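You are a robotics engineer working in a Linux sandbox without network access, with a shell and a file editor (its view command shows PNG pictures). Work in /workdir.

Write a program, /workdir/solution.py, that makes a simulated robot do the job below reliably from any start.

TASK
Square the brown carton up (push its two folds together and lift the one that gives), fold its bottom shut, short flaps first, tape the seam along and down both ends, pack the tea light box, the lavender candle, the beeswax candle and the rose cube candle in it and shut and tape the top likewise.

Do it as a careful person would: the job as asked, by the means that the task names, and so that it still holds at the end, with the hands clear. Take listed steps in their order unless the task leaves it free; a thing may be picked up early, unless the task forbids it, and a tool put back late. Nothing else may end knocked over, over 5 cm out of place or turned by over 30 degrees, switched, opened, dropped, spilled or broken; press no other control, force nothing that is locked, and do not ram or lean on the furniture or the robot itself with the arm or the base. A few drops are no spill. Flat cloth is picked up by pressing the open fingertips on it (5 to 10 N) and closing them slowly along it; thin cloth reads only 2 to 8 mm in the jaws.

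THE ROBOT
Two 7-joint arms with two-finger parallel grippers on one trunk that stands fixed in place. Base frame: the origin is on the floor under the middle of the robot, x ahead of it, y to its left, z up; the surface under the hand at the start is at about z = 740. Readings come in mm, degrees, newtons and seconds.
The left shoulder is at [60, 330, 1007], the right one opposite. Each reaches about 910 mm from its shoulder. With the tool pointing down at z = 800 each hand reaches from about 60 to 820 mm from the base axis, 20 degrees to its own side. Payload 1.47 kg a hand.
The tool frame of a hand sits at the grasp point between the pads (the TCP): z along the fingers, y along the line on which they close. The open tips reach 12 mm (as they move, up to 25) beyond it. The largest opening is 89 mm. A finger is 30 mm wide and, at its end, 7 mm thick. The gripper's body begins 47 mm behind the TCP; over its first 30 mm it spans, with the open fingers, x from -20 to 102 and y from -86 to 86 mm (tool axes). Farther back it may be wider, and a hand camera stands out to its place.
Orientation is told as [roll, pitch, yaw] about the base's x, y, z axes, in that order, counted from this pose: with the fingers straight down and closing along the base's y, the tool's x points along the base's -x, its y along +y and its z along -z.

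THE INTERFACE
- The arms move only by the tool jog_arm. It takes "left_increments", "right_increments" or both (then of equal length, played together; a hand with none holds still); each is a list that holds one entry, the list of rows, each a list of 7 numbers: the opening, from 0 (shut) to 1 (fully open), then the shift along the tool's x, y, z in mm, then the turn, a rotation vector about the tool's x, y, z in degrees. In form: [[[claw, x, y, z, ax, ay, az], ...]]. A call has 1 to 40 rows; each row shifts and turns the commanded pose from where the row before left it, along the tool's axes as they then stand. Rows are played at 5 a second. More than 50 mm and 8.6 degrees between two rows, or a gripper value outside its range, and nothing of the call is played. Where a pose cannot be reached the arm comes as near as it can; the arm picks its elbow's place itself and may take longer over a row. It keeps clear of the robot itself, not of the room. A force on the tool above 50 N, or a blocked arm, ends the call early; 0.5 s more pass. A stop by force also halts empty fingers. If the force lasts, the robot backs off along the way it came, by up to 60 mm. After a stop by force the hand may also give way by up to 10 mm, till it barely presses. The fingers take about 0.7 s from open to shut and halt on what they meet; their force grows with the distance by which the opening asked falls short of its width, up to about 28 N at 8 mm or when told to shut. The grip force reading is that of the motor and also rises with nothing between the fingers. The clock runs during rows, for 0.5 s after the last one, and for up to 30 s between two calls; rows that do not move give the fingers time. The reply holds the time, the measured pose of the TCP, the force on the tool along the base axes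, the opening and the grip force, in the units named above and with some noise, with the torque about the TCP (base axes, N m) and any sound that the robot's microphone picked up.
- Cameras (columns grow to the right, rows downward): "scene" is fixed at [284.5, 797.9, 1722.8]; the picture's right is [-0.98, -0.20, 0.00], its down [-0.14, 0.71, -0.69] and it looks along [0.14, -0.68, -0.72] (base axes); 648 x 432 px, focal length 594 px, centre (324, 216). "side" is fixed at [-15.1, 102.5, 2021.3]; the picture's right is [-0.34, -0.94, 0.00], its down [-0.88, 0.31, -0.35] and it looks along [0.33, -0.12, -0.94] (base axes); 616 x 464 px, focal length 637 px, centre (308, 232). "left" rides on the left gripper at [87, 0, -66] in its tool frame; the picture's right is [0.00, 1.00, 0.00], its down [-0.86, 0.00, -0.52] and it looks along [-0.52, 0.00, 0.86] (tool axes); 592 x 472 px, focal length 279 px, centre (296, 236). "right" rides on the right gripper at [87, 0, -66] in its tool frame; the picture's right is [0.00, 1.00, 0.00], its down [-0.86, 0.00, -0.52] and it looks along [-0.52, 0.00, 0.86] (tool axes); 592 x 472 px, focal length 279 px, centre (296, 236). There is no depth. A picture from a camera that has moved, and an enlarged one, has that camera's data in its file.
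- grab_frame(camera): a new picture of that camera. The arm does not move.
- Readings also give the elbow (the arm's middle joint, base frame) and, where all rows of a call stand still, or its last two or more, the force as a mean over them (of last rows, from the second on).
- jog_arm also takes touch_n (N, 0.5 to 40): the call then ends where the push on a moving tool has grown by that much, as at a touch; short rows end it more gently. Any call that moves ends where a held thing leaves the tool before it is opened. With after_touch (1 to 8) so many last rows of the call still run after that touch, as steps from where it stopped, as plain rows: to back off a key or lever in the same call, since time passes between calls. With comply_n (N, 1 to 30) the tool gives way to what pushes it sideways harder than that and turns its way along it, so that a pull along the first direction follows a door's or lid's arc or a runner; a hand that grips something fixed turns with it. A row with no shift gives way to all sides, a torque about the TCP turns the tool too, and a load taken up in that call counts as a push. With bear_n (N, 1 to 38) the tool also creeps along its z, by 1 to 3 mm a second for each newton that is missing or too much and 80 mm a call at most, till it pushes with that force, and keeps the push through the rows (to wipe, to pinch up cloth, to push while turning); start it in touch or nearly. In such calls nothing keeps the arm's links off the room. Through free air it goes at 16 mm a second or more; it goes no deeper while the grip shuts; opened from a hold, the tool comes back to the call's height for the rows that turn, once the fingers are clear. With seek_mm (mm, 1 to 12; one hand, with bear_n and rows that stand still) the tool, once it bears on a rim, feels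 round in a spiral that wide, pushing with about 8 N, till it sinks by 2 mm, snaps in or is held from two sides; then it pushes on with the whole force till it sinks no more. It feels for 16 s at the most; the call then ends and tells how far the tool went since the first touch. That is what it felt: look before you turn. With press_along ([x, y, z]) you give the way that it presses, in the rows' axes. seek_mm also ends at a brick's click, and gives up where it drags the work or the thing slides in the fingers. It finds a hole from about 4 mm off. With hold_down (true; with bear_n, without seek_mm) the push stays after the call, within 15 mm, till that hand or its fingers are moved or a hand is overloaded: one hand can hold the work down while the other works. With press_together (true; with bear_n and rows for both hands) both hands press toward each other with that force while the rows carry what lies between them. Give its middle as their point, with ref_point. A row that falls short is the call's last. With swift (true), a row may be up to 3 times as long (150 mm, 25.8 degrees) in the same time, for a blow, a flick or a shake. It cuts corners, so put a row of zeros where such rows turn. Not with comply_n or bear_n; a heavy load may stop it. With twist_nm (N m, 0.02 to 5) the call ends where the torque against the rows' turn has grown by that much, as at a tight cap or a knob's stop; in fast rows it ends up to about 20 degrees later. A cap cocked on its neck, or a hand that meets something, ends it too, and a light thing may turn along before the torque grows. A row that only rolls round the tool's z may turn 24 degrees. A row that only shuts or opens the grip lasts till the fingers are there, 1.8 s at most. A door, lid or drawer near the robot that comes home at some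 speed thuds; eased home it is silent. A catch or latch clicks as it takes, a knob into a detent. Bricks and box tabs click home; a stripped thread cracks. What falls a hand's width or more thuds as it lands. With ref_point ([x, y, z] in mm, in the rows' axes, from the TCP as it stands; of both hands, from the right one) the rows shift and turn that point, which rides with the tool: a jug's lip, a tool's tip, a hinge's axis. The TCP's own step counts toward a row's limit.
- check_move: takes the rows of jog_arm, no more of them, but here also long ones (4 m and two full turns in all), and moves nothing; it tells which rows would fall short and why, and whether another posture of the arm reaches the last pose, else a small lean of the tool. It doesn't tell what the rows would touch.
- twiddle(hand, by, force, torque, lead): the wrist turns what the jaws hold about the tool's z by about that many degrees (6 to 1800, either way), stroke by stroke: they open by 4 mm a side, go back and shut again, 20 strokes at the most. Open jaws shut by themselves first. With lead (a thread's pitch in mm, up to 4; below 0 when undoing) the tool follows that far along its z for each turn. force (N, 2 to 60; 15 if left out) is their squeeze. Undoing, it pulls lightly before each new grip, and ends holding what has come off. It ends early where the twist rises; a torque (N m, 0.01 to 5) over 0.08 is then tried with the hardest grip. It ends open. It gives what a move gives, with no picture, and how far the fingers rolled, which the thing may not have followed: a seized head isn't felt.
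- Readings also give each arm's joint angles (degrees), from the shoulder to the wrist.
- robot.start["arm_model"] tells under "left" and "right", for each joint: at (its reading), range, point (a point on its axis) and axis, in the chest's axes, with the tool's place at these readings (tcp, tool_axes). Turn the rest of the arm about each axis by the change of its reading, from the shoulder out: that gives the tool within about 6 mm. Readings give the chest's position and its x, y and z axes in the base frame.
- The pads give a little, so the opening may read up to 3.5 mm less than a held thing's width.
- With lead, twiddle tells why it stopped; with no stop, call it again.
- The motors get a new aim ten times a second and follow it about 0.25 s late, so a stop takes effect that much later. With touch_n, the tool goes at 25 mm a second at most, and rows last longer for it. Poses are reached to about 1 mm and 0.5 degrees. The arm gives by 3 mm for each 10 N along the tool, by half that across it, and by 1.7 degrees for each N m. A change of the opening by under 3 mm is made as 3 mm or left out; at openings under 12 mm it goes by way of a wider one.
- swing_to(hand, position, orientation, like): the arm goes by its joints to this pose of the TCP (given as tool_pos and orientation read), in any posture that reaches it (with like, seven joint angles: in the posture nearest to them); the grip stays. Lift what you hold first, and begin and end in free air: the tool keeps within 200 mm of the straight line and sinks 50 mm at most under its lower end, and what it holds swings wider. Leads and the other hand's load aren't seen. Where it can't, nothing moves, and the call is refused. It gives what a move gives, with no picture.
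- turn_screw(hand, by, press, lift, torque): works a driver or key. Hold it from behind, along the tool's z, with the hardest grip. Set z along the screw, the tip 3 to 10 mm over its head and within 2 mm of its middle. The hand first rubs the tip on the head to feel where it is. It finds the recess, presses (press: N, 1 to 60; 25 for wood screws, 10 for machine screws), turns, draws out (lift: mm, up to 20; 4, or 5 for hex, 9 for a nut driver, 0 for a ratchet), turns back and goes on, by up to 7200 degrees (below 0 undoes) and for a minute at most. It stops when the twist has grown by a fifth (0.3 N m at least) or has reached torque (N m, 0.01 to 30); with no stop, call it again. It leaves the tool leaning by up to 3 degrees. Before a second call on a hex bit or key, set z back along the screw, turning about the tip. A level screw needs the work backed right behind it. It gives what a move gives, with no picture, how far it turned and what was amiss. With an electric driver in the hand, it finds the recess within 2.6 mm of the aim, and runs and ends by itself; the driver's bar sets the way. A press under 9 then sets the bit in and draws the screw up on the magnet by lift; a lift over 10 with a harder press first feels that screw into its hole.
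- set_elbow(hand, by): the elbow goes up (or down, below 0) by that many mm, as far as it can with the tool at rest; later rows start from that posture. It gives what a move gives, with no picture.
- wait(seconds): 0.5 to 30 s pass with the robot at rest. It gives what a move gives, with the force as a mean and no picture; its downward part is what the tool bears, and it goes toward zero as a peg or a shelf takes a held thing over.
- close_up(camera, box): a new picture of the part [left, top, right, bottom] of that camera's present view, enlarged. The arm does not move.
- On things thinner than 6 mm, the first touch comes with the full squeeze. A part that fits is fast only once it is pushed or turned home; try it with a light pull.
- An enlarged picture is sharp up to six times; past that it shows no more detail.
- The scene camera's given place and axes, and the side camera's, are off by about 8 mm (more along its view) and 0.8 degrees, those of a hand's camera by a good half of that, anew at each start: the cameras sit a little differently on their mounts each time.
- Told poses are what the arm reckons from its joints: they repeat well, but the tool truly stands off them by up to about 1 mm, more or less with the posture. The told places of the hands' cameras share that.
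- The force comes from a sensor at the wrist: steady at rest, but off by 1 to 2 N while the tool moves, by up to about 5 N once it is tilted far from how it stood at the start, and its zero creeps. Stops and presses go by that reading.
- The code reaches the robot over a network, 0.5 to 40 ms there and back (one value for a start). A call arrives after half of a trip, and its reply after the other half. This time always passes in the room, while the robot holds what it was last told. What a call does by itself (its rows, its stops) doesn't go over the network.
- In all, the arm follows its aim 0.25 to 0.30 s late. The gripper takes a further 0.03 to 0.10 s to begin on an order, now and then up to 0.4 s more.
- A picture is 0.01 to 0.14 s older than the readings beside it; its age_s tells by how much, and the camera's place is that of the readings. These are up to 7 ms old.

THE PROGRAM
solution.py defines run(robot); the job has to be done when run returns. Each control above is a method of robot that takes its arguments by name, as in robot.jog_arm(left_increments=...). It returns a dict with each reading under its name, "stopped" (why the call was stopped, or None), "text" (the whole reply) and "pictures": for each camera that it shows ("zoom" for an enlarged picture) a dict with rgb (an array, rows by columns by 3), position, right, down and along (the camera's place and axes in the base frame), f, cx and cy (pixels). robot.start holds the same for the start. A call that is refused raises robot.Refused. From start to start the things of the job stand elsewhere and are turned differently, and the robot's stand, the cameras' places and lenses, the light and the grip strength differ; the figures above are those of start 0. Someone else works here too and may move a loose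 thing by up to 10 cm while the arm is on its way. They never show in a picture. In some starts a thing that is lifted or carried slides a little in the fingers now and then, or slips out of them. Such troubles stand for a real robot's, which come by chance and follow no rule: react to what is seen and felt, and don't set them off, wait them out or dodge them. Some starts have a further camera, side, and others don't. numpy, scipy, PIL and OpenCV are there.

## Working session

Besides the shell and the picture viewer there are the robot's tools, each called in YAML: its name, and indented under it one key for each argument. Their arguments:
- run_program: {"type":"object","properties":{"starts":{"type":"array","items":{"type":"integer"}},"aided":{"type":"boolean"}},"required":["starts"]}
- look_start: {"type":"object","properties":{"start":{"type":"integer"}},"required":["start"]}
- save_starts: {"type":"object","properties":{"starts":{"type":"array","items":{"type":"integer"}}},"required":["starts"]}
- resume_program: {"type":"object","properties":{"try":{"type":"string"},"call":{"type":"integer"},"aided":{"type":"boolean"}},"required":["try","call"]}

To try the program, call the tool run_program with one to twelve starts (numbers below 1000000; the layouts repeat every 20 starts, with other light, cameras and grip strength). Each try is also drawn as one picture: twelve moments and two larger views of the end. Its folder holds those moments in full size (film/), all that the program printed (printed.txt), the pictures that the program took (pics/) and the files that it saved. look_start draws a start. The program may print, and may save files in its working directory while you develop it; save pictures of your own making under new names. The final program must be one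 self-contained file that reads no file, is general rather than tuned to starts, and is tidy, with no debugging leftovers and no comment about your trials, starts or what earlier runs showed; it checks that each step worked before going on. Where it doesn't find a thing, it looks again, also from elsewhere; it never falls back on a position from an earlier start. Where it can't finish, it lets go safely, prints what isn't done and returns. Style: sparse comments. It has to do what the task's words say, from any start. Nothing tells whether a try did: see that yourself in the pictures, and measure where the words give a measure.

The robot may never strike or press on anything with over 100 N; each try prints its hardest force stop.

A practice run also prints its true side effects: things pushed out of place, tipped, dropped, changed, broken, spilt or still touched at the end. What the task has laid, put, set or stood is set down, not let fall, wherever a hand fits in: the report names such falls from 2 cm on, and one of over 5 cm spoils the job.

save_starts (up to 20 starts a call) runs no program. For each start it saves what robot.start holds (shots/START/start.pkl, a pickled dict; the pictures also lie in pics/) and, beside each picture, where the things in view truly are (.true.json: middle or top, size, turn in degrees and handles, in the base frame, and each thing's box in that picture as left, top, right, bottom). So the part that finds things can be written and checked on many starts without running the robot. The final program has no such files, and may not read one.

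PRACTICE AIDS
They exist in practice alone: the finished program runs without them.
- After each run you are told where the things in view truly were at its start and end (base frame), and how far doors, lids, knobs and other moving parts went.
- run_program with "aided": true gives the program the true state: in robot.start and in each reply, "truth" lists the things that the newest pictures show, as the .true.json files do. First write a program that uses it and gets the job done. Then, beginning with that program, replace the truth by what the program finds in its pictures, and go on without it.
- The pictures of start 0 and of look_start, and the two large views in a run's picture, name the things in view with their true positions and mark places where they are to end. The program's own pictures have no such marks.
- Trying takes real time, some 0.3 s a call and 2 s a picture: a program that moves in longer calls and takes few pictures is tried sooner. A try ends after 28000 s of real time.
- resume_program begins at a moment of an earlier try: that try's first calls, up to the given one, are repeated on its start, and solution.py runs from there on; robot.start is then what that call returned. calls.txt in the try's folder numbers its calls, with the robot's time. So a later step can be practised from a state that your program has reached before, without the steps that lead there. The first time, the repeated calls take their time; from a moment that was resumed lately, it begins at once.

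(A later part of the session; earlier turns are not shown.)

```bash
cd /workdir && ls && wc -l src/*.py && cat src/10_core.py
```

```text
armgap.py
build.py
col.py
dims.py
dry.sh
ed.py
fake.py
fitk.py
ikfit.py
kin.py
lay
lay.py
mont.py
old
p.sh
pics
reach.py
rect.py
runs
scan1.py
scan2.py
scan3.py
scan4.py
scan5.py
scan6.py
scan7.py
scan8.py
shots
slot.py
solution.py
src
src_v1
start0
sweep.py
t.py
t_ik.py
tmap.py
tools.py
tv.py
v
vis.py
  355 src/10_core.py
  155 src/20_things.py
  334 src/25_eyes.py
  292 src/30_bench.py
  617 src/40_job.py
   91 src/80_dev.py
 1844 total
"""Set up a flat carton, tape its bottom, pack four goods into it and tape its top."""
import copy
import functools
import itertools
import re

import cv2
import numpy as np
from scipy import ndimage
from scipy.optimize import least_squares
from scipy.spatial.distance import cdist
from scipy.spatial.transform import Rotation

X, Y, Z = np.eye(3)
DOWN = np.diag([-1.0, 1.0, -1.0])
HANDS = ("left", "right")
SIDE = {"left": 1.0, "right": -1.0}
SPAN = 89.0
TABLE = 740.0
HOME = {hand: (np.array([470, 330 * SIDE[hand], TABLE + 290]), np.diag([1.0, -1.0, -1.0])) for hand in HANDS}


class Trouble(Exception):
    """A step did not work out."""


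class OutOfReach(Trouble):
    pass


# ---------------------------------------------------------------- geometry

def vec(*values):
    return np.array(values, float)


def unit(v):
    return np.asarray(v, float) / np.linalg.norm(v)


def sin(degrees):
    return np.sin(np.radians(degrees))


def cos(degrees):
    return np.cos(np.radians(degrees))


def heading(v):
    return float(np.degrees(np.arctan2(v[1], v[0])))


def wrap(degrees, period=360.0):
    return (degrees + period / 2) % period - period / 2


def turn(axis, degrees):
    x, y, z = unit(axis)
    k = np.array([[0, -z, y], [z, 0, -x], [-y, x, 0]])
    return np.eye(3) + sin(degrees) * k + (1 - cos(degrees)) * k @ k


def rotvec(R):
    return Rotation.from_matrix(R).as_rotvec(degrees=True)


def from_rotvec(v):
    return Rotation.from_rotvec(v, degrees=True).as_matrix()


def tool_axes(z, x):
    z = unit(z)
    x = unit(x - z * (z @ x))
    return np.column_stack([x, np.cross(z, x), z])


def leaning(x, toward, tilt):
    """Tool axes of a hand that points down, its wrist leaning toward a level direction."""
    return tool_axes(-Z * cos(tilt) - toward * sin(tilt), x)


def level(degrees):
    return vec(cos(degrees), sin(degrees), 0)


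def tip(opening):
    """How far the fingertips reach beyond the TCP."""
    return np.sqrt(55 ** 2 - (opening / 2 - 9) ** 2) - 30


def against(point, normal, R, opening):
    """Pose and opening that set the fingertips on a surface."""
    stand_off = 15 * abs(normal @ R[:, 0]) + (opening / 2 + 7) * abs(normal @ R[:, 1])
    return point + normal * stand_off - R[:, 2] * tip(opening), R, opening


def lean_and_yaw(R):
    axis = np.cross(-Z, R[:, 2])
    lean = axis * np.degrees(np.arctan2(np.linalg.norm(axis), -R[2, 2])) / max(np.linalg.norm(axis), 1e-9)
    return lean, heading(from_rotvec(-lean) @ R[:, 0])


class Chain:
    """Kinematics of one arm, for many postures at once."""

    def __init__(self, model, chest):
        self.at = np.array(model["at"])
        self.low, self.high = np.array(model["range"], float).T
        self.low[3] = 25.0
        self.points = np.array(model["point"]) + chest
        self.axes = np.array([unit(a) for a in model["axis"]])
        self.skews = [np.cross(np.eye(3), axis) for axis in self.axes]
        self.tcp = np.array(model["tcp"]) + chest
        self.tool = Rotation.from_matrix(np.array(model["tool_axes"]).T).as_matrix()

    def forward(self, Q):
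        R, t = np.tile(np.eye(3), (len(Q), 1, 1)), np.zeros((len(Q), 3))
        points, axes = [], []
        for point, axis, k, angle in zip(self.points, self.axes, self.skews, (Q - self.at).T[..., None, None]):
            points.append(R @ point + t)
            axes.append(R @ axis)
            R = R @ (np.eye(3) + sin(angle) * k + (1 - cos(angle)) * (k @ k))
            t = points[-1] - R @ point
        return R @ self.tcp + t, R @ self.tool, np.stack(points, 1), np.stack(axes, 1)

    def solve(self, p, R, Q, steps):
        """The postures nearest to Q that reach the pose, and how much play each of them has."""
        for _ in range(steps):
            here, turned, points, axes = self.forward(Q)
            error = np.c_[(p - here) / 300, Rotation.from_matrix(R @ turned.transpose(0, 2, 1)).as_rotvec()]
            J = np.concatenate([np.cross(axes, here[:, None] - points) / 300, axes], 2)
            metric = J.transpose(0, 2, 1) @ J + 1e-4 * np.eye(6)
            step = np.degrees(J @ np.linalg.solve(metric, error[..., None]))[..., 0]
            Q = np.clip(Q + step * 25 / np.maximum(np.abs(step).max(1, keepdims=True), 25), self.low, self.high)
        shoulder, elbow, wrist = points[:, 1], points[:, 3], points[:, 5]
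        play = np.c_[Q - self.low, self.high - Q, (np.linalg.norm(wrist - shoulder, axis=1) - 222) / 2,
                     (elbow[:, 2] - shoulder[:, 2] + 30) / 4, (wrist[:, 2] - TABLE - 100) / 2,
                     200 * np.sqrt(np.linalg.eigvalsh(metric)[:, 0]) - 20].min(1)
        return Q, np.where(np.linalg.norm(error, axis=1) < 5e-3, play, -50.0)

    def postures(self, p, R):
        seeds = np.random.default_rng(0).uniform(self.low, self.high, (240, 7)) * vec(0.6, 0.5, 0.4, 1, 0.8, 0.5, 0.7)
        Q, play = self.solve(p, R, seeds, 35)
        return Q[(play > 10) & (np.abs(Q[:, 2]) < 95)]

    def rehearse(self, Q, rows):
        """The least play along these rows, from each posture."""
        least = np.full(len(Q), 30.0)
        for p, R, _ in rows:
            live = np.flatnonzero(least > -20)
            if len(live):
                after, play = self.solve(p, R, Q[live], 3)
                least[live] = np.min([least[live], play, 60 - 2 * np.abs(after - Q[live]).max(1)], 0)
                Q[live] = after
        return least


# ---------------------------------------------------------------- motion

class Path:
    """Rows for one hand, as absolute poses and openings."""

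    def __init__(self, hand, p, R, grip):
        self.hand, self.p, self.R, self.grip = hand, p, R, grip
        self.rows = []

    def row(self, p=None, R=None, opening=None):
        self.p = self.p if p is None else np.array(p, float)
        self.R = self.R if R is None else R
        self.grip = self.grip if opening is None else float(np.clip(opening / SPAN, 0, 1))
        self.rows.append((self.p, self.R, self.grip))
        return self

    def count(self, p, R, speed):
        angle = np.linalg.norm(rotvec(self.R.T @ R))
        return int(max(1, np.ceil(5 * np.linalg.norm(p - self.p) / speed), np.ceil(angle / 8)))

    def to(self, p=None, R=None, opening=None, speed=200.0, rows=None):
        p0, R0 = self.p, self.R
        p = p0 if p is None else np.array(p, float)
        R = R0 if R is None else R
        n = max(rows or 1, self.count(p, R, speed))
        v = rotvec(R0.T @ R)
        for f in np.arange(1, n + 1) / n:
            self.row(p0 + f * (p - p0), R0 @ from_rotvec(f * v), opening)
        return self

    def by(self, shift, **options):
        return self.to(self.p + shift, **options)

    def over(self, p, R, opening=None, floor=None, speed=220.0):
        """Travel no lower than floor(pose), turning the way that keeps the wrist off its stop."""
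        p0, shoulder = self.p, vec(60, 330 * SIDE[self.hand], 0)
        (lean0, yaw0), (lean1, yaw1) = lean_and_yaw(self.R), lean_and_yaw(R)
        middles = [heading(q - shoulder) + 40 * SIDE[self.hand] for q in (p0, p)]
        yaw0, yaw1 = (middle + wrap(yaw - middle) for middle, yaw in zip(middles, (yaw0, yaw1)))
        angle = abs(yaw1 - yaw0) + np.linalg.norm(lean1 - lean0)
        n = int(max(5 * np.linalg.norm(p - p0) / speed, angle / 8)) + 1
        for f in np.linspace(0, 1, n + 1):
            q = p0 + f * (p - p0)
            axes = from_rotvec(lean0 + f * (lean1 - lean0)) @ tool_axes(-Z, level(yaw0 + f * (yaw1 - yaw0)))
            q[2] = max(q[2], floor(q, axes))
            self.to(q, axes, opening if f else None, speed)
        return self.to(p, speed=speed)

    def rest(self, rows, opening=None):
        for _ in range(rows):
            self.row(opening=opening)
        return self


class Body:
    """The robot, with the poses last commanded to its hands."""

    def __init__(self, robot):
        self.robot = robot
        self.last, self.heard = robot.start, []
        chest = np.array(self.last["chest position"])
        self.chain = {h: Chain(self.last["arm_model"][h], chest) for h in HANDS}
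        self.at_home = {h: self.chain[h].postures(*HOME[h]) for h in HANDS}
        self.zero = {h: np.zeros(3) for h in HANDS}
        self.aim = {h: self.pose(h) for h in HANDS}
        self.grip = {h: min(1.0, self.opening(h) / SPAN) for h in HANDS}

    def pose(self, hand):
        R = Rotation.from_euler("xyz", self.last[hand + "_orientation"], degrees=True).as_matrix()
        return np.array(self.last[hand + "_tool_pos"]), R @ DOWN

    def force(self, hand):
        return np.array(self.last[hand + "_wrist_force"]) - self.zero[hand]

    def opening(self, hand):
        return self.last[hand + "_opening"]

    def joints(self, hand):
        return np.array(self.last[hand + "_joint angles"])

    def take(self, reply):
        self.last = reply
        self.heard += re.findall(r"\w+", reply.get("heard") or "")

    def wait(self, seconds=0.5):
        self.take(self.robot.wait(seconds=seconds))

    def tare(self, *hands):
        """With these hands in free air: zero their force readings and take up their poses."""
        self.wait()
        for hand in hands:
            self.zero[hand] = np.array(self.last[hand + "_wrist_force"])
            self.aim[hand] = self.pose(hand)

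    def unloaded(self, hand):
        p, R = self.pose(hand)
        return p - vec(0.5, 0.7, 0.4) * self.force(hand), R

    def path(self, hand):
        return Path(hand, *self.aim[hand], self.grip[hand])

    def play(self, *paths, **options):
        """Play paths together; returns why they were cut short, or None."""
        total = max(len(path.rows) for path in paths)
        for path in paths:
            path.rest(total - len(path.rows))
        self.played = 0
        while self.played < total:
            increments = {}
            for path in paths:
                (p0, R0), rows = self.aim[path.hand], []
                for p, R, grip in path.rows[self.played:self.played + 40]:
                    rows.append([float(v) for v in (grip, *(R0.T @ (p - p0)), *rotvec(R0.T @ R))])
                    p0, R0, self.grip[path.hand] = p, R, grip
                self.aim[path.hand] = p0, R0
                increments[path.hand + "_increments"] = [rows]
            self.take(self.robot.jog_arm(**increments, **options))
            stopped = self.last["stopped"]
            row = re.search(r"row (\d+)", stopped or "")
            self.played += int(row.group(1)) if row else len(rows)
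            if not stopped and any(self.astray(path.hand) for path in paths):
                self.wait()
                if any(self.astray(path.hand) for path in paths):
                    stopped = "fell short"
            if stopped:
                self.wait()
                self.aim = {hand: self.unloaded(hand) for hand in HANDS}
                return stopped
        return None

    def push(self, *paths):
        """Like play, for hands that grip nothing: a contact that ends is no reason to stop."""
        while True:
            stopped = self.play(*paths)
            if not stopped or "left the tool" not in stopped:
                return stopped
            done = min(self.played, len(paths[0].rows) - 1)
            for path in paths:
                p, R, grip = path.rows[done]
                path.rows = self.path(path.hand).to(p, R, grip * SPAN, rows=3).rows + path.rows[done + 1:]

    def astray(self, hand):
        (p, R), (p0, R0) = self.unloaded(hand), self.aim[hand]
        load = np.linalg.norm(self.force(hand))
        return np.linalg.norm(p - p0) > 6 + 0.5 * load or np.linalg.norm(rotvec(R0.T @ R)) > 4 + 0.2 * load

    def swing(self, hand, p, R, postures):
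        """Go by the joints to a pose, in the first of these postures that the robot accepts."""
        angles = Rotation.from_matrix(R @ DOWN).as_euler("xyz", degrees=True)
        for like in postures[:8]:
            if np.abs(like - self.joints(hand)).max() < 3:
                return
            try:
                self.take(self.robot.swing_to(hand=hand, position=[float(v) for v in p],
                                              orientation=angles.tolist(), like=like.tolist()))
            except self.robot.Refused:
                continue
            self.tare(hand)
            return
        raise Trouble(f"the {hand} arm cannot change its posture")

    def glide(self, hand, posture):
        """Go straight through joint space, in short swings."""
        start = self.joints(hand)
        for q in np.linspace(start, posture, int(np.abs(posture - start).max() / 45) + 2)[1:]:
            p, R = self.chain[hand].forward(q[None])[:2]
            self.swing(hand, p[0], R[0], [q])

    def ease(self, path):
        """How much play the arm can have along a path from home, and the postures to begin in, best first."""
        now = self.joints(path.hand)
        Q = np.vstack([now, self.at_home[path.hand]])
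        play = self.chain[path.hand].rehearse(Q.copy(), path.rows)
        order = np.argsort(np.abs(Q - now).max(1) / 40 + np.abs(Q[:, [0, 2, 4]]).max(1) / 20 - np.minimum(play, 20))
        return play[order[0]], Q[order]

    def at_ease(self, path):
        now = self.joints(path.hand)
        return abs(now[2]) < 45 and self.chain[path.hand].rehearse(now[None], path.rows)[0] > 18

    def limber(self, paths):
        """Choose a path that its arm follows well and take the posture for it; returns its index."""
        options = []
        for path in paths:
            options.append((*self.ease(path), path.hand))
            if options[-1][0] > 18:
                break
        best = int(np.argmax([option[0] for option in options]))
        play, postures, hand = options[best]
        note(f"limber {hand} {[int(option[0]) for option in options]} {postures[0].round()}", play < 18)
        if play < 0:
            raise OutOfReach(f"out of the {hand} arm's reach")
        self.swing(hand, *HOME[hand], postures)
        return best

    def unwind(self, hand):
        Q = self.at_home[hand]
        self.swing(hand, *HOME[hand], Q[np.argsort(np.abs(Q[:, [0, 2, 4]]).max(1))])
```

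```bash
cd /workdir && cat src/20_things.py src/25_eyes.py
```

```text
# ---------------------------------------------------------------- things

CARD, LONG, SHORT, DEEP, FLAP = 3.5, 95.0, 65.0, 50.75, 65.3
GOODS = {"tea": (82, 42, 36), "rose": (43, 43, 34), "lavender": (57, 57, 38), "beeswax": (50, 50, 31)}
PERIOD = {"carton": 180, "gun": 360, "tea": 180, "rose": 90, "lavender": 0, "beeswax": 0}
HUB, ROLLER = vec(130, 29, 29), vec(235, -30, 29)
GUN_GRIP = vec(48, 0, 29), tool_axes(vec(sin(30), 0, -cos(30)), X)
GUN_BALLS = np.array([(-45, 0, 29, 22), (130, 29, 29, 62), (225, -20, 29, 38)], float)


def hand_balls(p, R, opening):
    """Middles and radii of balls that fill the hand."""
    y, end = opening / 2, tip(opening)
    finger = np.array([(8, y + 3, end - 6, 7), (-8, y + 3, end - 6, 7), (0, y + 6, end - 28, 15),
                       (0, y + 19, end - 58, 15), (0, 41 + 0.7 * y, end - 77, 15), (3, 24, -76, 30), (0, 14, -125, 39)])
    balls = np.vstack([finger, finger * vec(1, -1, 1, 1), (-33, 0, -104, 27), (91, 0, -84, 21), (60, 0, -115, 15),
                       (0, 0, -190, 45), (0, 0, -260, 55)])
    return p + balls[:, :3] @ R.T, balls[:, 3]


class Solid:
    """A cuboid or, if round, a cylinder about its third axis."""

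    def __init__(self, middle, size, axes=np.eye(3), round=False):
        self.middle, self.half, self.axes, self.round = vec(*middle), vec(*size) / 2, axes, round
        ring = [level(a) for a in range(0, 360, 15)] if round else [(1, 1, 0), (-1, 1, 0), (-1, -1, 0), (1, -1, 0)]
        low, high = (self.middle + (ring + side * Z) * self.half @ axes.T for side in (-1, 1))
        self.corners = np.vstack([low, high])
        self.edges = [*zip(low, np.roll(low, 1, 0)), *zip(high, np.roll(high, 1, 0)), *([] if round else zip(low, high))]

    def distance(self, points, dimensions=3):
        local = np.abs((points - self.middle) @ self.axes)
        if self.round:
            local[..., 0], local[..., 1] = np.hypot(local[..., 0], local[..., 1]), 0
        return np.linalg.norm(np.maximum(local - self.half, 0)[..., :dimensions], axis=-1)

    def blocks(self, eye, points):
        faces = np.array([level(a) for a in range(0, 360, 15 if self.round else 90)] + [Z, -Z])
        normals = faces / (self.half - 0.6) @ self.axes.T
        near, far = normals @ (eye - self.middle) - 1, (points - self.middle) @ normals.T - 1
        crossing = near / (near - far + 1e-9)
        return np.where(near > far, crossing, 0).max(1) < np.where(near <= far, crossing, 1).min(1)

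    def scatter(self, count, margin):
        points = np.random.default_rng(1).uniform(-1, 1, (count, 3))
        points = points[np.hypot(*points.T[:2]) < (1 if self.round else 2)]
        return self.middle + points * (self.half + margin) @ self.axes.T


class Thing:
    """Something on the table, made of solids in its own axes u, v, z."""

    def __init__(self, name, p, yaw):
        self.name, self.period = name, PERIOD[name]
        self.place(p, yaw)

    def place(self, p, yaw):
        self.p, self.yaw, self.axes = vec(p[0], p[1], TABLE), float(yaw), turn(Z, yaw)
        self.u, self.v = self.axes.T[:2]
        return self

    def but(self, **changes):
        other = copy.copy(self)
        vars(other).update(changes)
        return other.place(other.p, other.yaw)

    def adopt(self, other):
        return self.place(other.p, self.yaw + self.twist(other))

    def twist(self, other):
        return wrap(other.yaw - self.yaw, self.period) if self.period else 0.0

    def apart(self, other):
        return np.linalg.norm(other.p - self.p) + abs(self.twist(other)) * (0.5 if self.name in GOODS else 2)

    def solids(self):
        if self.name == "gun":
            return [Solid((7, 0, 29), (128, 20, 26)), Solid(HUB, (108, 108, 48), round=True),
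                    Solid(HUB, (75, 75, 49), round=True), Solid(ROLLER, (24, 24, 50), round=True)]
        size = GOODS[self.name]
        return [Solid(Z * size[2] / 2, size, round=not self.period)]

    def bulk(self):
        neck = Solid((170, -14, 29), (150, 40, 54), turn(Z, -12))
        return self.solids() + [neck] * (self.name == "gun")

    def at(self, u, v, z=0.0):
        return self.p + self.u * u + self.v * v + Z * z

    def local(self, points):
        return (points - self.p) @ self.axes

    def distance(self, points):
        return np.min([solid.distance(self.local(points)) for solid in self.bulk()], 0)

    def gap(self, points):
        """Level distance of points from the footprint."""
        return np.min([solid.distance(self.local(points), 2) for solid in self.bulk()], 0)

    def outline(self):
        points = [np.linspace(a, b, int(np.linalg.norm(b - a) / 20) + 1, endpoint=False)
                  for solid in self.bulk() for a, b in solid.edges[:len(solid.corners) // 2]]
        return self.p + np.vstack(points) @ self.axes.T


class Carton(Thing):
    """At pitch 0 it lies with its bottom toward -v. Flap angles count inward, long and short flaps in turn."""

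    def __init__(self, p, yaw):
        super().__init__("carton", p, yaw)
        self.shear, self.pitch, self.bottom, self.top = 2.0, 0, (0, 0, 0, 0), (0, 0, 0, 0)

    def solids(self):
        return carton_panels(self.shear, self.pitch, self.bottom, self.top)[:-1]

    def bulk(self):
        return carton_panels(self.shear, self.pitch, self.bottom, self.top)[-1:]

    def distance(self, points):
        return np.min([solid.distance(self.local(points)) for solid in self.solids()], 0)

    def waist(self):
        return self.solids()[1].middle[2]

    def rim(self):
        return self.waist() + DEEP

    def height(self):
        return 2 * self.bulk()[0].half[2]

    def upper_end(self):
        return "bottom" if self.pitch == -90 else "top"

    def upper_flaps(self):
        return getattr(self, self.upper_end())


@functools.lru_cache(256)
def carton_panels(shear, pitch, bottom, top):
    """Four walls, four bottom flaps, four top flaps and the cuboid round them all."""
    slant, pitch, panels = X * cos(shear) + Z * sin(shear), turn(X, pitch), []
    walls = [(-slant * SHORT, X), (X * LONG, slant), (slant * SHORT, -X), (-X * LONG, -slant)]
    for end, angles in ((0, (0, 0, 0, 0)), (-1, bottom), (1, top)):
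        for (middle, along), angle, short in zip(walls, angles, (0, 1, 0, 1)):
            out, width, deep = np.cross(Y, along), 2 * (SHORT if short else LONG), DEEP - 4.2 * short
            up = Y * (end or 1) * cos(angle) - out * sin(angle)
            middle = middle + out * CARD / 2 + Y * end * deep + up * abs(end) * FLAP / 2
            size = (width - 8 * short, FLAP, CARD) if end else (width, 2 * deep, CARD)
            panels.append((pitch @ middle, size, pitch @ np.column_stack([along, up, np.cross(along, up)])))
    low, high = (np.array([middle + side * np.abs(axes) @ size / 2 for middle, size, axes in panels]) for side in (-1, 1))
    low, high = low.min(0), high.max(0)
    panels.append(((low + high) / 2, high - low, np.eye(3)))
    return [Solid(middle - Z * low[2], size, axes) for middle, size, axes in panels]


# ---------------------------------------------------------------- seeing

# Redness, yellowness and lightness from log RGB. Light thrown back by the wood leaves the first unchanged.
TONES = np.array([(1, -1.35, 0.35), (0, 1, -1), (0.3, 0.5, 0.2)], np.float32).T
# Ranges of redness and yellowness, counted from the table's.
COLOURS = {"wood": (-0.04, 0.036, -0.14, 0.3), "carton": (0.038, 0.2, -0.36, 1.2), "roll": (0.05, 1.5, -0.75, 1.5),
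           "gun": (0.12, 1.4, -0.55, 1.5), "hub": (0.55, 1.5, -0.75, 0.1), "tea": (-1.2, -0.2, -0.6, 0.3),
           "rose": (0.3, 0.72, -0.85, -0.25), "lavender": (0.25, 0.9, -1.6, -0.85), "beeswax": (-0.3, 0.0, 0.27, 1.3)}
CELL = 5.0
GRID = np.stack(np.meshgrid(np.arange(100, 1050, CELL), np.arange(-750, 550, CELL), TABLE, indexing="ij"), -1)[:, :, 0]


def blur(image, sigma):
    return cv2.GaussianBlur(image.astype(np.float32), (0, 0), sigma)


class View:
    """A picture from a hand's camera."""

    def __init__(self, hand, picture, balls):
        self.hand, self.f = hand, picture["f"]
        self.centre = vec(picture["cx"], picture["cy"]) - 0.5
        self.told = np.array(picture["position"]), np.column_stack([picture[k] for k in ("right", "down", "along")])
        self.tone = np.log(blur(picture["rgb"], 0.8) + 4) @ TONES
        self.correct(np.zeros(6), np.zeros(2))
        rows, columns = self.tone.shape[:2]
        rays = self.rays(np.stack(np.meshgrid(np.arange(2, columns, 4), np.arange(2, rows, 4)), -1))
        offsets, radii = balls[0] - self.eye, balls[1] + 6
        far = np.linalg.norm(offsets, axis=1) > radii + 12
        hidden = (rays @ offsets[far].T > np.sqrt((offsets[far] ** 2).sum(1) - radii[far] ** 2)).any(2)
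        self.clear = cv2.resize(1 - hidden.astype(np.float32), (columns, rows))
        gx, gy = (cv2.Sobel(self.tone * np.float32([4, 1.5, 1]), -1, *d, scale=1 / 8) for d in ((1, 0), (0, 1)))
        xx, xy, yy = ((a * b).sum(2) for a, b in ((gx, gx), (gx, gy), (gy, gy)))
        self.edges = np.dstack([xx - yy, 2 * xy]) * (self.clear / (xx + yy + 0.06 ** 2) ** 0.8)[..., None]

    def correct(self, mount, wood):
        p, axes = self.told
        self.eye, self.axes, self.wood = p + axes @ mount[:3], axes @ from_rotvec(mount[3:]), wood

    def rays(self, pixels):
        rays = (pixels - self.centre) / self.f @ self.axes.T[:2] + self.axes[:, 2]
        return rays / np.linalg.norm(rays, axis=-1, keepdims=True)

    def hits(self, pixels, height):
        rays = self.rays(pixels)
        return self.eye + rays * (TABLE + height - self.eye[2]) / rays[:, 2:]

    def project(self, points):
        local = (points - self.eye) @ self.axes
        return self.centre + self.f * local[..., :2] / np.maximum(local[..., 2:], 1)

    def sample(self, image, points):
        return cv2.remap(image, self.project(points).astype(np.float32), None, cv2.INTER_LINEAR)

    def mask(self, colour):
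        red, yellow = np.moveaxis(blur(self.tone[..., :2], 1.0) - self.wood, 2, 0)
        a, b, c, d = COLOURS[colour]
        return (a < red) & (red < b) & (c < yellow) & (yellow < d)

    def shows(self, colour):
        """+1 where the picture has this colour, -1 where it has another, 0 where a hand is in the way."""
        return np.where(self.mask(colour), self.clear, -self.clear)


def shared_features(views):
    """For pairs of pictures: the pixels of the features that both show, and which of them lie on bare wood."""
    plane = np.stack(np.meshgrid(np.arange(150, 850, 1.0), np.arange(-600, 350, 1.0), TABLE + 5), -1)[:, :, 0]
    finder, features = cv2.SIFT_create(1500, contrastThreshold=0.01), []
    for view in views:
        light = view.sample(view.tone[..., 2].copy(), plane)
        valid = cv2.erode((view.sample(view.clear, plane) > 0.99).astype(np.uint8), np.ones((15, 15)))
        keys, codes = finder.detectAndCompute(np.clip(128 + 150 * (light - blur(light, 12)), 0, 255).astype(np.uint8), valid)
        if len(keys) > 10:
            places = plane[0, 0] + np.array([(*key.pt, 0) for key in keys])
            features.append((view, places, codes, view.sample(blur(view.mask("wood"), 4), places[None])[0] > 0.9))
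    for (a, places_a, codes_a, wood_a), (b, places_b, codes_b, wood_b) in itertools.combinations(features, 2):
        unlike = cdist(codes_a, codes_b) + 1e3 * (cdist(places_a, places_b) > 45)
        best, two = unlike.argmin(1), np.partition(unlike, 1, axis=1)
        good = (two[:, 0] < 0.7 * two[:, 1]) & (two[:, 0] < 250)
        yield a, a.project(places_a[good]), b, b.project(places_b[best[good]]), wood_a[good] & wood_b[best[good]]


def camera_mounts(views):
    """How the cameras truly sit on their hands: so that shared features meet, those of the wood at the table's height."""
    pairs = []
    for a, pixels_a, b, pixels_b, wood in shared_features(views):
        parallax = b.hits(pixels_b, 0) - b.hits(pixels_b, 1) - a.hits(pixels_a, 0) + a.hits(pixels_a, 1)
        length = np.linalg.norm(parallax, axis=1, keepdims=True)
        across, along = np.cross(parallax, Z) / length, parallax / length / np.hypot(1, length * np.where(wood, 1, 30)[:, None])
        pairs.append((a, pixels_a, b, pixels_b, np.where(wood, 0, 9)[:, None], np.array([across, along])))

    def misses(x):
        for view in views:
            view.correct(x.reshape(2, 6)[HANDS.index(view.hand)], view.wood)
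        gaps = [(ways * (a.hits(pixels_a, z) - b.hits(pixels_b, z))).sum(2).ravel() for a, pixels_a, b, pixels_b, z, ways in pairs]
        return np.concatenate(gaps + [x / spread])

    x, spread = np.zeros(12), np.repeat([6, 0.6, 6, 0.6], 3)
    for scale in (5, 2, 0.7):
        x = least_squares(misses, x, loss="cauchy", f_scale=scale, x_scale=spread).x
    note(f"mount {x} {(np.abs(misses(x)) < 1).sum()}")
    return dict(zip(HANDS, x.reshape(2, 6)))


def patch_clues(thing, views):
    """Per view: points in and around the thing's outline, their weights and the picture to weigh."""
    solids, clues = thing.solids(), []
    inner, outer = (np.vstack([solid.scatter(count // len(solids), margin) for solid in solids])
                    for count, margin in ((160, 0), (500, 16)))
    for view in views:
        eye = thing.local(view.eye)
        beside = outer[~np.any([solid.blocks(eye, eye + 3 * (outer - eye)) for solid in solids], 0)]
        weights = np.r_[np.full(len(inner), 0.5 / len(inner)), np.full(len(beside), -0.5 / max(len(beside), 1))]
        clues.append((view, np.vstack([inner, beside]), weights, blur(view.shows(thing.name), 2)))
    return clues


def edge_clues(thing, views, sigma, only=slice(None)):
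    """Per view: points on the thing's visible edges, their directions and the picture's edges."""
    solids, points, ways, clues = thing.solids(), [], [], []
    for a, b in (edge for solid in solids[only] for edge in solid.edges):
        count = int(np.linalg.norm(b - a) / 6)
        points += [a + (b - a) * (k + 0.5) / count for k in range(count)]
        ways += [unit(b - a)] * count
    points, ways = np.array(points), np.array(ways)
    for view in views:
        eye = thing.local(view.eye)
        seen = ~np.any([solid.blocks(eye, points) for solid in solids], 0)
        here, ahead = (view.project(thing.p + q[seen] @ thing.axes.T) for q in (points, points + ways))
        dx, dy = (ahead - here).T
        weights = np.c_[dy * dy - dx * dx, -2 * dx * dy] / (dx * dx + dy * dy + 1e-3)[:, None]
        if seen.any():
            clues.append((view, points[seen], weights, blur(view.edges, sigma)))
    return clues


def search(thing, clues, reach, step, sweep, angle):
    """Move the thing to where the clues agree best; returns how well they do."""
    shifts = np.arange(-reach, reach + step / 2, step)
    shifts = np.stack(np.meshgrid(shifts, shifts, 0), -1).reshape(-1, 1, 3) + thing.p
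    yaws = thing.yaw + (np.arange(-sweep, sweep + angle / 2, angle) if thing.period else np.zeros(1))
    scores = np.zeros((len(yaws), len(shifts)))
    for view, points, weights, image in clues:
        for k, yaw in enumerate(yaws):
            scores[k] += view.sample(image, shifts + points @ turn(Z, yaw).T).reshape(len(shifts), -1) @ weights.ravel()
    k, i = np.unravel_index(scores.argmax(), scores.shape)
    thing.place(shifts[i, 0], yaws[k])
    return scores.max()


def likeness(thing, views):
    """From 0 to 1: how far the thing's colour fills its outline and ends there."""
    hits, seen = np.zeros((2, 2))
    for view, points, weights, image in patch_clues(thing, views):
        points = (thing.p + points @ thing.axes.T)[None]
        sides = np.array([weights > 0, weights < 0]) * weights
        hits += sides @ view.sample(image, points)[0]
        seen += np.abs(sides) @ view.sample(view.clear, points)[0]
    return np.mean(hits / np.maximum(seen, 0.35))


def fit(thing, views, reach, sweep):
    """Fit the thing's pose to the pictures, first by colour, then by edges; returns its likeness."""
    if reach > 20:
        search(thing, patch_clues(thing, views), reach, 8, min(sweep, thing.period / 2), 6)
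    search(thing, patch_clues(thing, views), 12, 3, 6, 2)
    search(thing, edge_clues(thing, views, 1.5), 6, 1.5, 8 if thing.name in GOODS else 3, 1)
    search(thing, edge_clues(thing, views, 0.6), 1.6, 0.4, 1, 0.25)
    return likeness(thing, views)


def plan_view(views, colour, height):
    """For each cell of the table: how many views show this colour there, and how many show the cell."""
    cells = GRID + Z * height
    seen = sum(view.sample(view.clear, cells) for view in views)
    return (sum(view.sample(view.shows(colour), cells) for view in views) + seen) / 2, seen


def discover(thing, views):
    """Search the whole table for a thing; returns its likeness at the best place."""
    core = max(thing.bulk(), key=lambda solid: solid.half.prod())
    votes, seen = plan_view(views, "hub" if thing.name == "gun" else thing.name, core.middle[2] + 0.8 * core.half[2])
    heat = blur(votes / (seen + 0.5), 0.6 * core.half[:2].min() / CELL)
    peaks = np.argwhere((heat == ndimage.maximum_filter(heat, 15)) & (heat > max(0.15, 0.5 * heat.max())))
    found = [(0.0, thing.p, thing.yaw)]
    for peak in sorted(map(tuple, peaks), key=lambda peak: -heat[peak])[:4]:
        near = best_views(views, GRID[peak])
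        starts = [thing.but(p=GRID[peak] - turn(Z, yaw) @ core.middle, yaw=yaw)
                  for yaw in np.arange(-165, -164 + thing.period, 30)]
        best = max(starts, key=lambda start: search(start, patch_clues(start, near), 24, 8, 12, 6))
        found.append((fit(best, near, 24, 12), best.p, best.yaw))
    score, p, yaw = max(found, key=lambda entry: entry[0])
    thing.place(p, yaw)
    return score


def best_views(views, p):
    around = p + np.array([[level(a) * r for a in range(0, 360, 45) for r in (15, 50)]])
    return sorted(views, key=lambda view: -view.sample(view.clear, around).mean() ** 2 / np.linalg.norm(view.eye - p))[:4]


def wood_tone(views):
    """The commonest warm tone in these pictures."""
    tones = np.vstack([view.tone[::3, ::3, :2][view.clear[::3, ::3] > 0.9] for view in views])
    counts, reds, yellows = np.histogram2d(*tones.T, bins=(60, 40), range=((-0.3, 0.3), (0.25, 1.05)))
    counts = blur(counts, 1.2)
    peaks = np.argwhere((counts == ndimage.maximum_filter(counts, 7)) & (counts > 0.2 * counts.max()))
    i, k = peaks[peaks[:, 1].argmax()]
    return np.median(tones[(np.abs(tones - (reds[i], yellows[k])) < (0.04, 0.1)).all(1)], 0)


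def agreement(thing, clues):
    """How strong the pictures' edges are, on average, along the thing's."""
    total = sum((view.sample(image, (thing.p + points @ thing.axes.T)[None])[0] * weights).sum()
                for view, points, weights, image in clues)
    return total / (10 + sum(len(clue[1]) for clue in clues))


def measure_shear(box, views):
    tries = [box.but(shear=shear) for shear in box.shear + np.arange(-24, 25, 3.0) if shear > 0]
    best = max(tries, key=lambda other: search(other, edge_clues(other, views, 1.5), 10, 2, 1, 1))
    box.place(best.p, best.yaw).shear = best.shear


def measure_flaps(box, views, which, low, high):
    """Find the angles of these upper flaps; returns them."""
    end = box.upper_end()
    for k in which:
        panel = k + (4 if end == "bottom" else 8)
        angles = getattr(box, end)
        tries = [box.but(**{end: (*angles[:k], angle, *angles[k + 1:])}) for angle in range(low, high, 2)]
        best = max(tries, key=lambda other: agreement(other, edge_clues(other, views, 1.0, slice(panel, panel + 1))))
        setattr(box, end, getattr(best, end))
    return [getattr(box, end)[k] for k in which]


def bare_seam(box, views):
    """How many millimetres of the upper seam and of its two ends show no tape."""
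    top, across = box.rim() + CARD / 2, (-42, -13, 13, 42)
    places = [(u, top) for u in range(-90, 91, 6)] + [(u, top - d) for u in (-LONG - CARD, LONG + CARD) for d in range(10, 41, 6)]
    points = np.array([[box.at(u, v, z) for v in across] for u, z in places])
    contrast = np.zeros(len(points))
    for view in views:
        tones = view.sample(view.tone, points)[..., 1]
        eye, middles = box.local(view.eye), box.local(points[:, 1])
        seen = ~np.any([solid.blocks(eye, middles) for solid in box.solids()], 0) & (view.sample(view.clear, points).min(1) > 0.5)
        contrast = np.maximum(contrast, seen * (tones[:, 1:3].min(1) - tones[:, ::3].mean(1)))
    note(f"seam {(contrast * 100).astype(int)}")
    return 6 * int((contrast < 0.12).sum())


def gun_grip(view, p, R, guess):
    """The hand's pose in the axes of the gun that it holds, from the rims of the hub and of the roll."""
    rays, radii = [], []
    for colour, radius in (("hub", 36.3), ("roll", 54.0)):
        mask = cv2.morphologyEx(view.mask(colour).astype(np.uint8), cv2.MORPH_OPEN, np.ones((5, 5)))
        rims = cv2.findContours(mask, cv2.RETR_EXTERNAL, cv2.CHAIN_APPROX_NONE)[0]
        if not rims or max(map(cv2.contourArea, rims)) < 0.2 * view.f ** 2:
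            raise Trouble("the tape gun is not seen in the hand")
        rim = max(rims, key=cv2.contourArea)[::4, 0]
        rays += list(view.rays(rim[rim.min(1) > 3]))
        radii += [radius] * (len(rays) - len(radii))
    eye, rays, radii = (view.eye - p) @ R, np.array(rays) @ R, np.array(radii)

    def grip(x):
        return guess[0] + x[:3], turn(Y, x[3]) @ guess[1]

    def misses(x, widest):
        at, axes = grip(x)
        start, ways = at + axes @ eye - HUB - Z * 24, rays @ axes.T
        hits = start - ways * start[2] / np.minimum(ways[:, 2:], -0.05)
        return np.r_[(np.linalg.norm(hits, axis=1) - radii)[radii < widest], x / (60, 6, 20, 12)]

    x = np.zeros(4)
    for loss, widest in (("soft_l1", 40), ("cauchy", 60)):
        x = least_squares(misses, x, loss=loss, f_scale=0.7, args=(widest,)).x
    note(f"gun grip {grip(x)[0]} {heading((-grip(x)[1][2, 2], grip(x)[1][0, 2])):.1f} {np.median(np.abs(misses(x, 60))):.2f}")
    return grip(x)


class Table:
    """Distances, for each cell, to the table's edge, to other people's things and to the tall ones among them."""

    def __init__(self, views, things):
        votes, seen = plan_view(views, "wood", 0)
        free = ndimage.binary_opening((votes > 0.9) & (votes > 0.3 * seen), np.ones((3, 3)))
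        own = np.min([thing.gap(GRID) for thing in things], 0) < 20
        labels = ndimage.label(free | own)[0]
        cells = np.argwhere(free & (labels == np.bincount(labels[free]).argmax()))[:, ::-1].astype(np.int32)
        top = cv2.fillConvexPoly(np.zeros(free.shape, np.uint8), cv2.convexHull(cells), 1) > 0
        for view in views:
            above = GRID + (view.eye - GRID) * 42 / (view.eye[2] - TABLE)
            seen -= view.sample(view.clear, GRID) * (np.min([thing.distance(above) for thing in things], 0) < 12)
        clutter = ndimage.binary_opening(top & ~free & ~own & (seen > 0.9), np.ones((4, 4)))
        tall = np.maximum.accumulate(ndimage.binary_opening(top & ~free & ~own, np.ones((12, 30))) & (GRID[..., 0] > 500), 0)
        self.maps = {"edge": self.distances(~top), "clutter": self.distances(clutter), "tall": self.distances(tall)}

    @staticmethod
    def distances(mask):
        mask[-1] = True
        return CELL * (ndimage.distance_transform_edt(~mask) - ndimage.distance_transform_edt(mask))

    def gap(self, kind, points):
        cells = np.clip(np.rint((points - GRID[0, 0])[..., :2] / CELL).astype(int), 0, np.array(GRID.shape[:2]) - 1)
        return self.maps[kind][cells[..., 0], cells[..., 1]]

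    def height(self, points, radii):
        """How high balls may meet other people's things; a tall one is a board that leans back."""
        return np.clip(2.2 * (radii - self.gap("tall", points)), 60, 275)


class Eyes:
    def __init__(self, body):
        self.body = body
        self.mount = {hand: np.zeros(6) for hand in HANDS}
        self.wood = {hand: np.zeros(2) for hand in HANDS}

    def view(self, hand, reply=None):
        body = self.body
        picture = (reply or body.robot.grab_frame(camera=hand))["pictures"][hand]
        balls = zip(*[hand_balls(*body.pose(h), body.opening(h)) for h in HANDS])
        view = View(hand, picture, [np.concatenate(part) for part in balls])
        view.correct(self.mount[hand], self.wood[hand])
        return view

    def calibrate(self, views):
        self.wood = {hand: wood_tone([view for view in views if view.hand == hand]) for hand in HANDS}
        for view in views:
            view.wood = self.wood[view.hand]
        self.mount = camera_mounts(views)
        for view in views:
            view.correct(self.mount[view.hand], view.wood)
```

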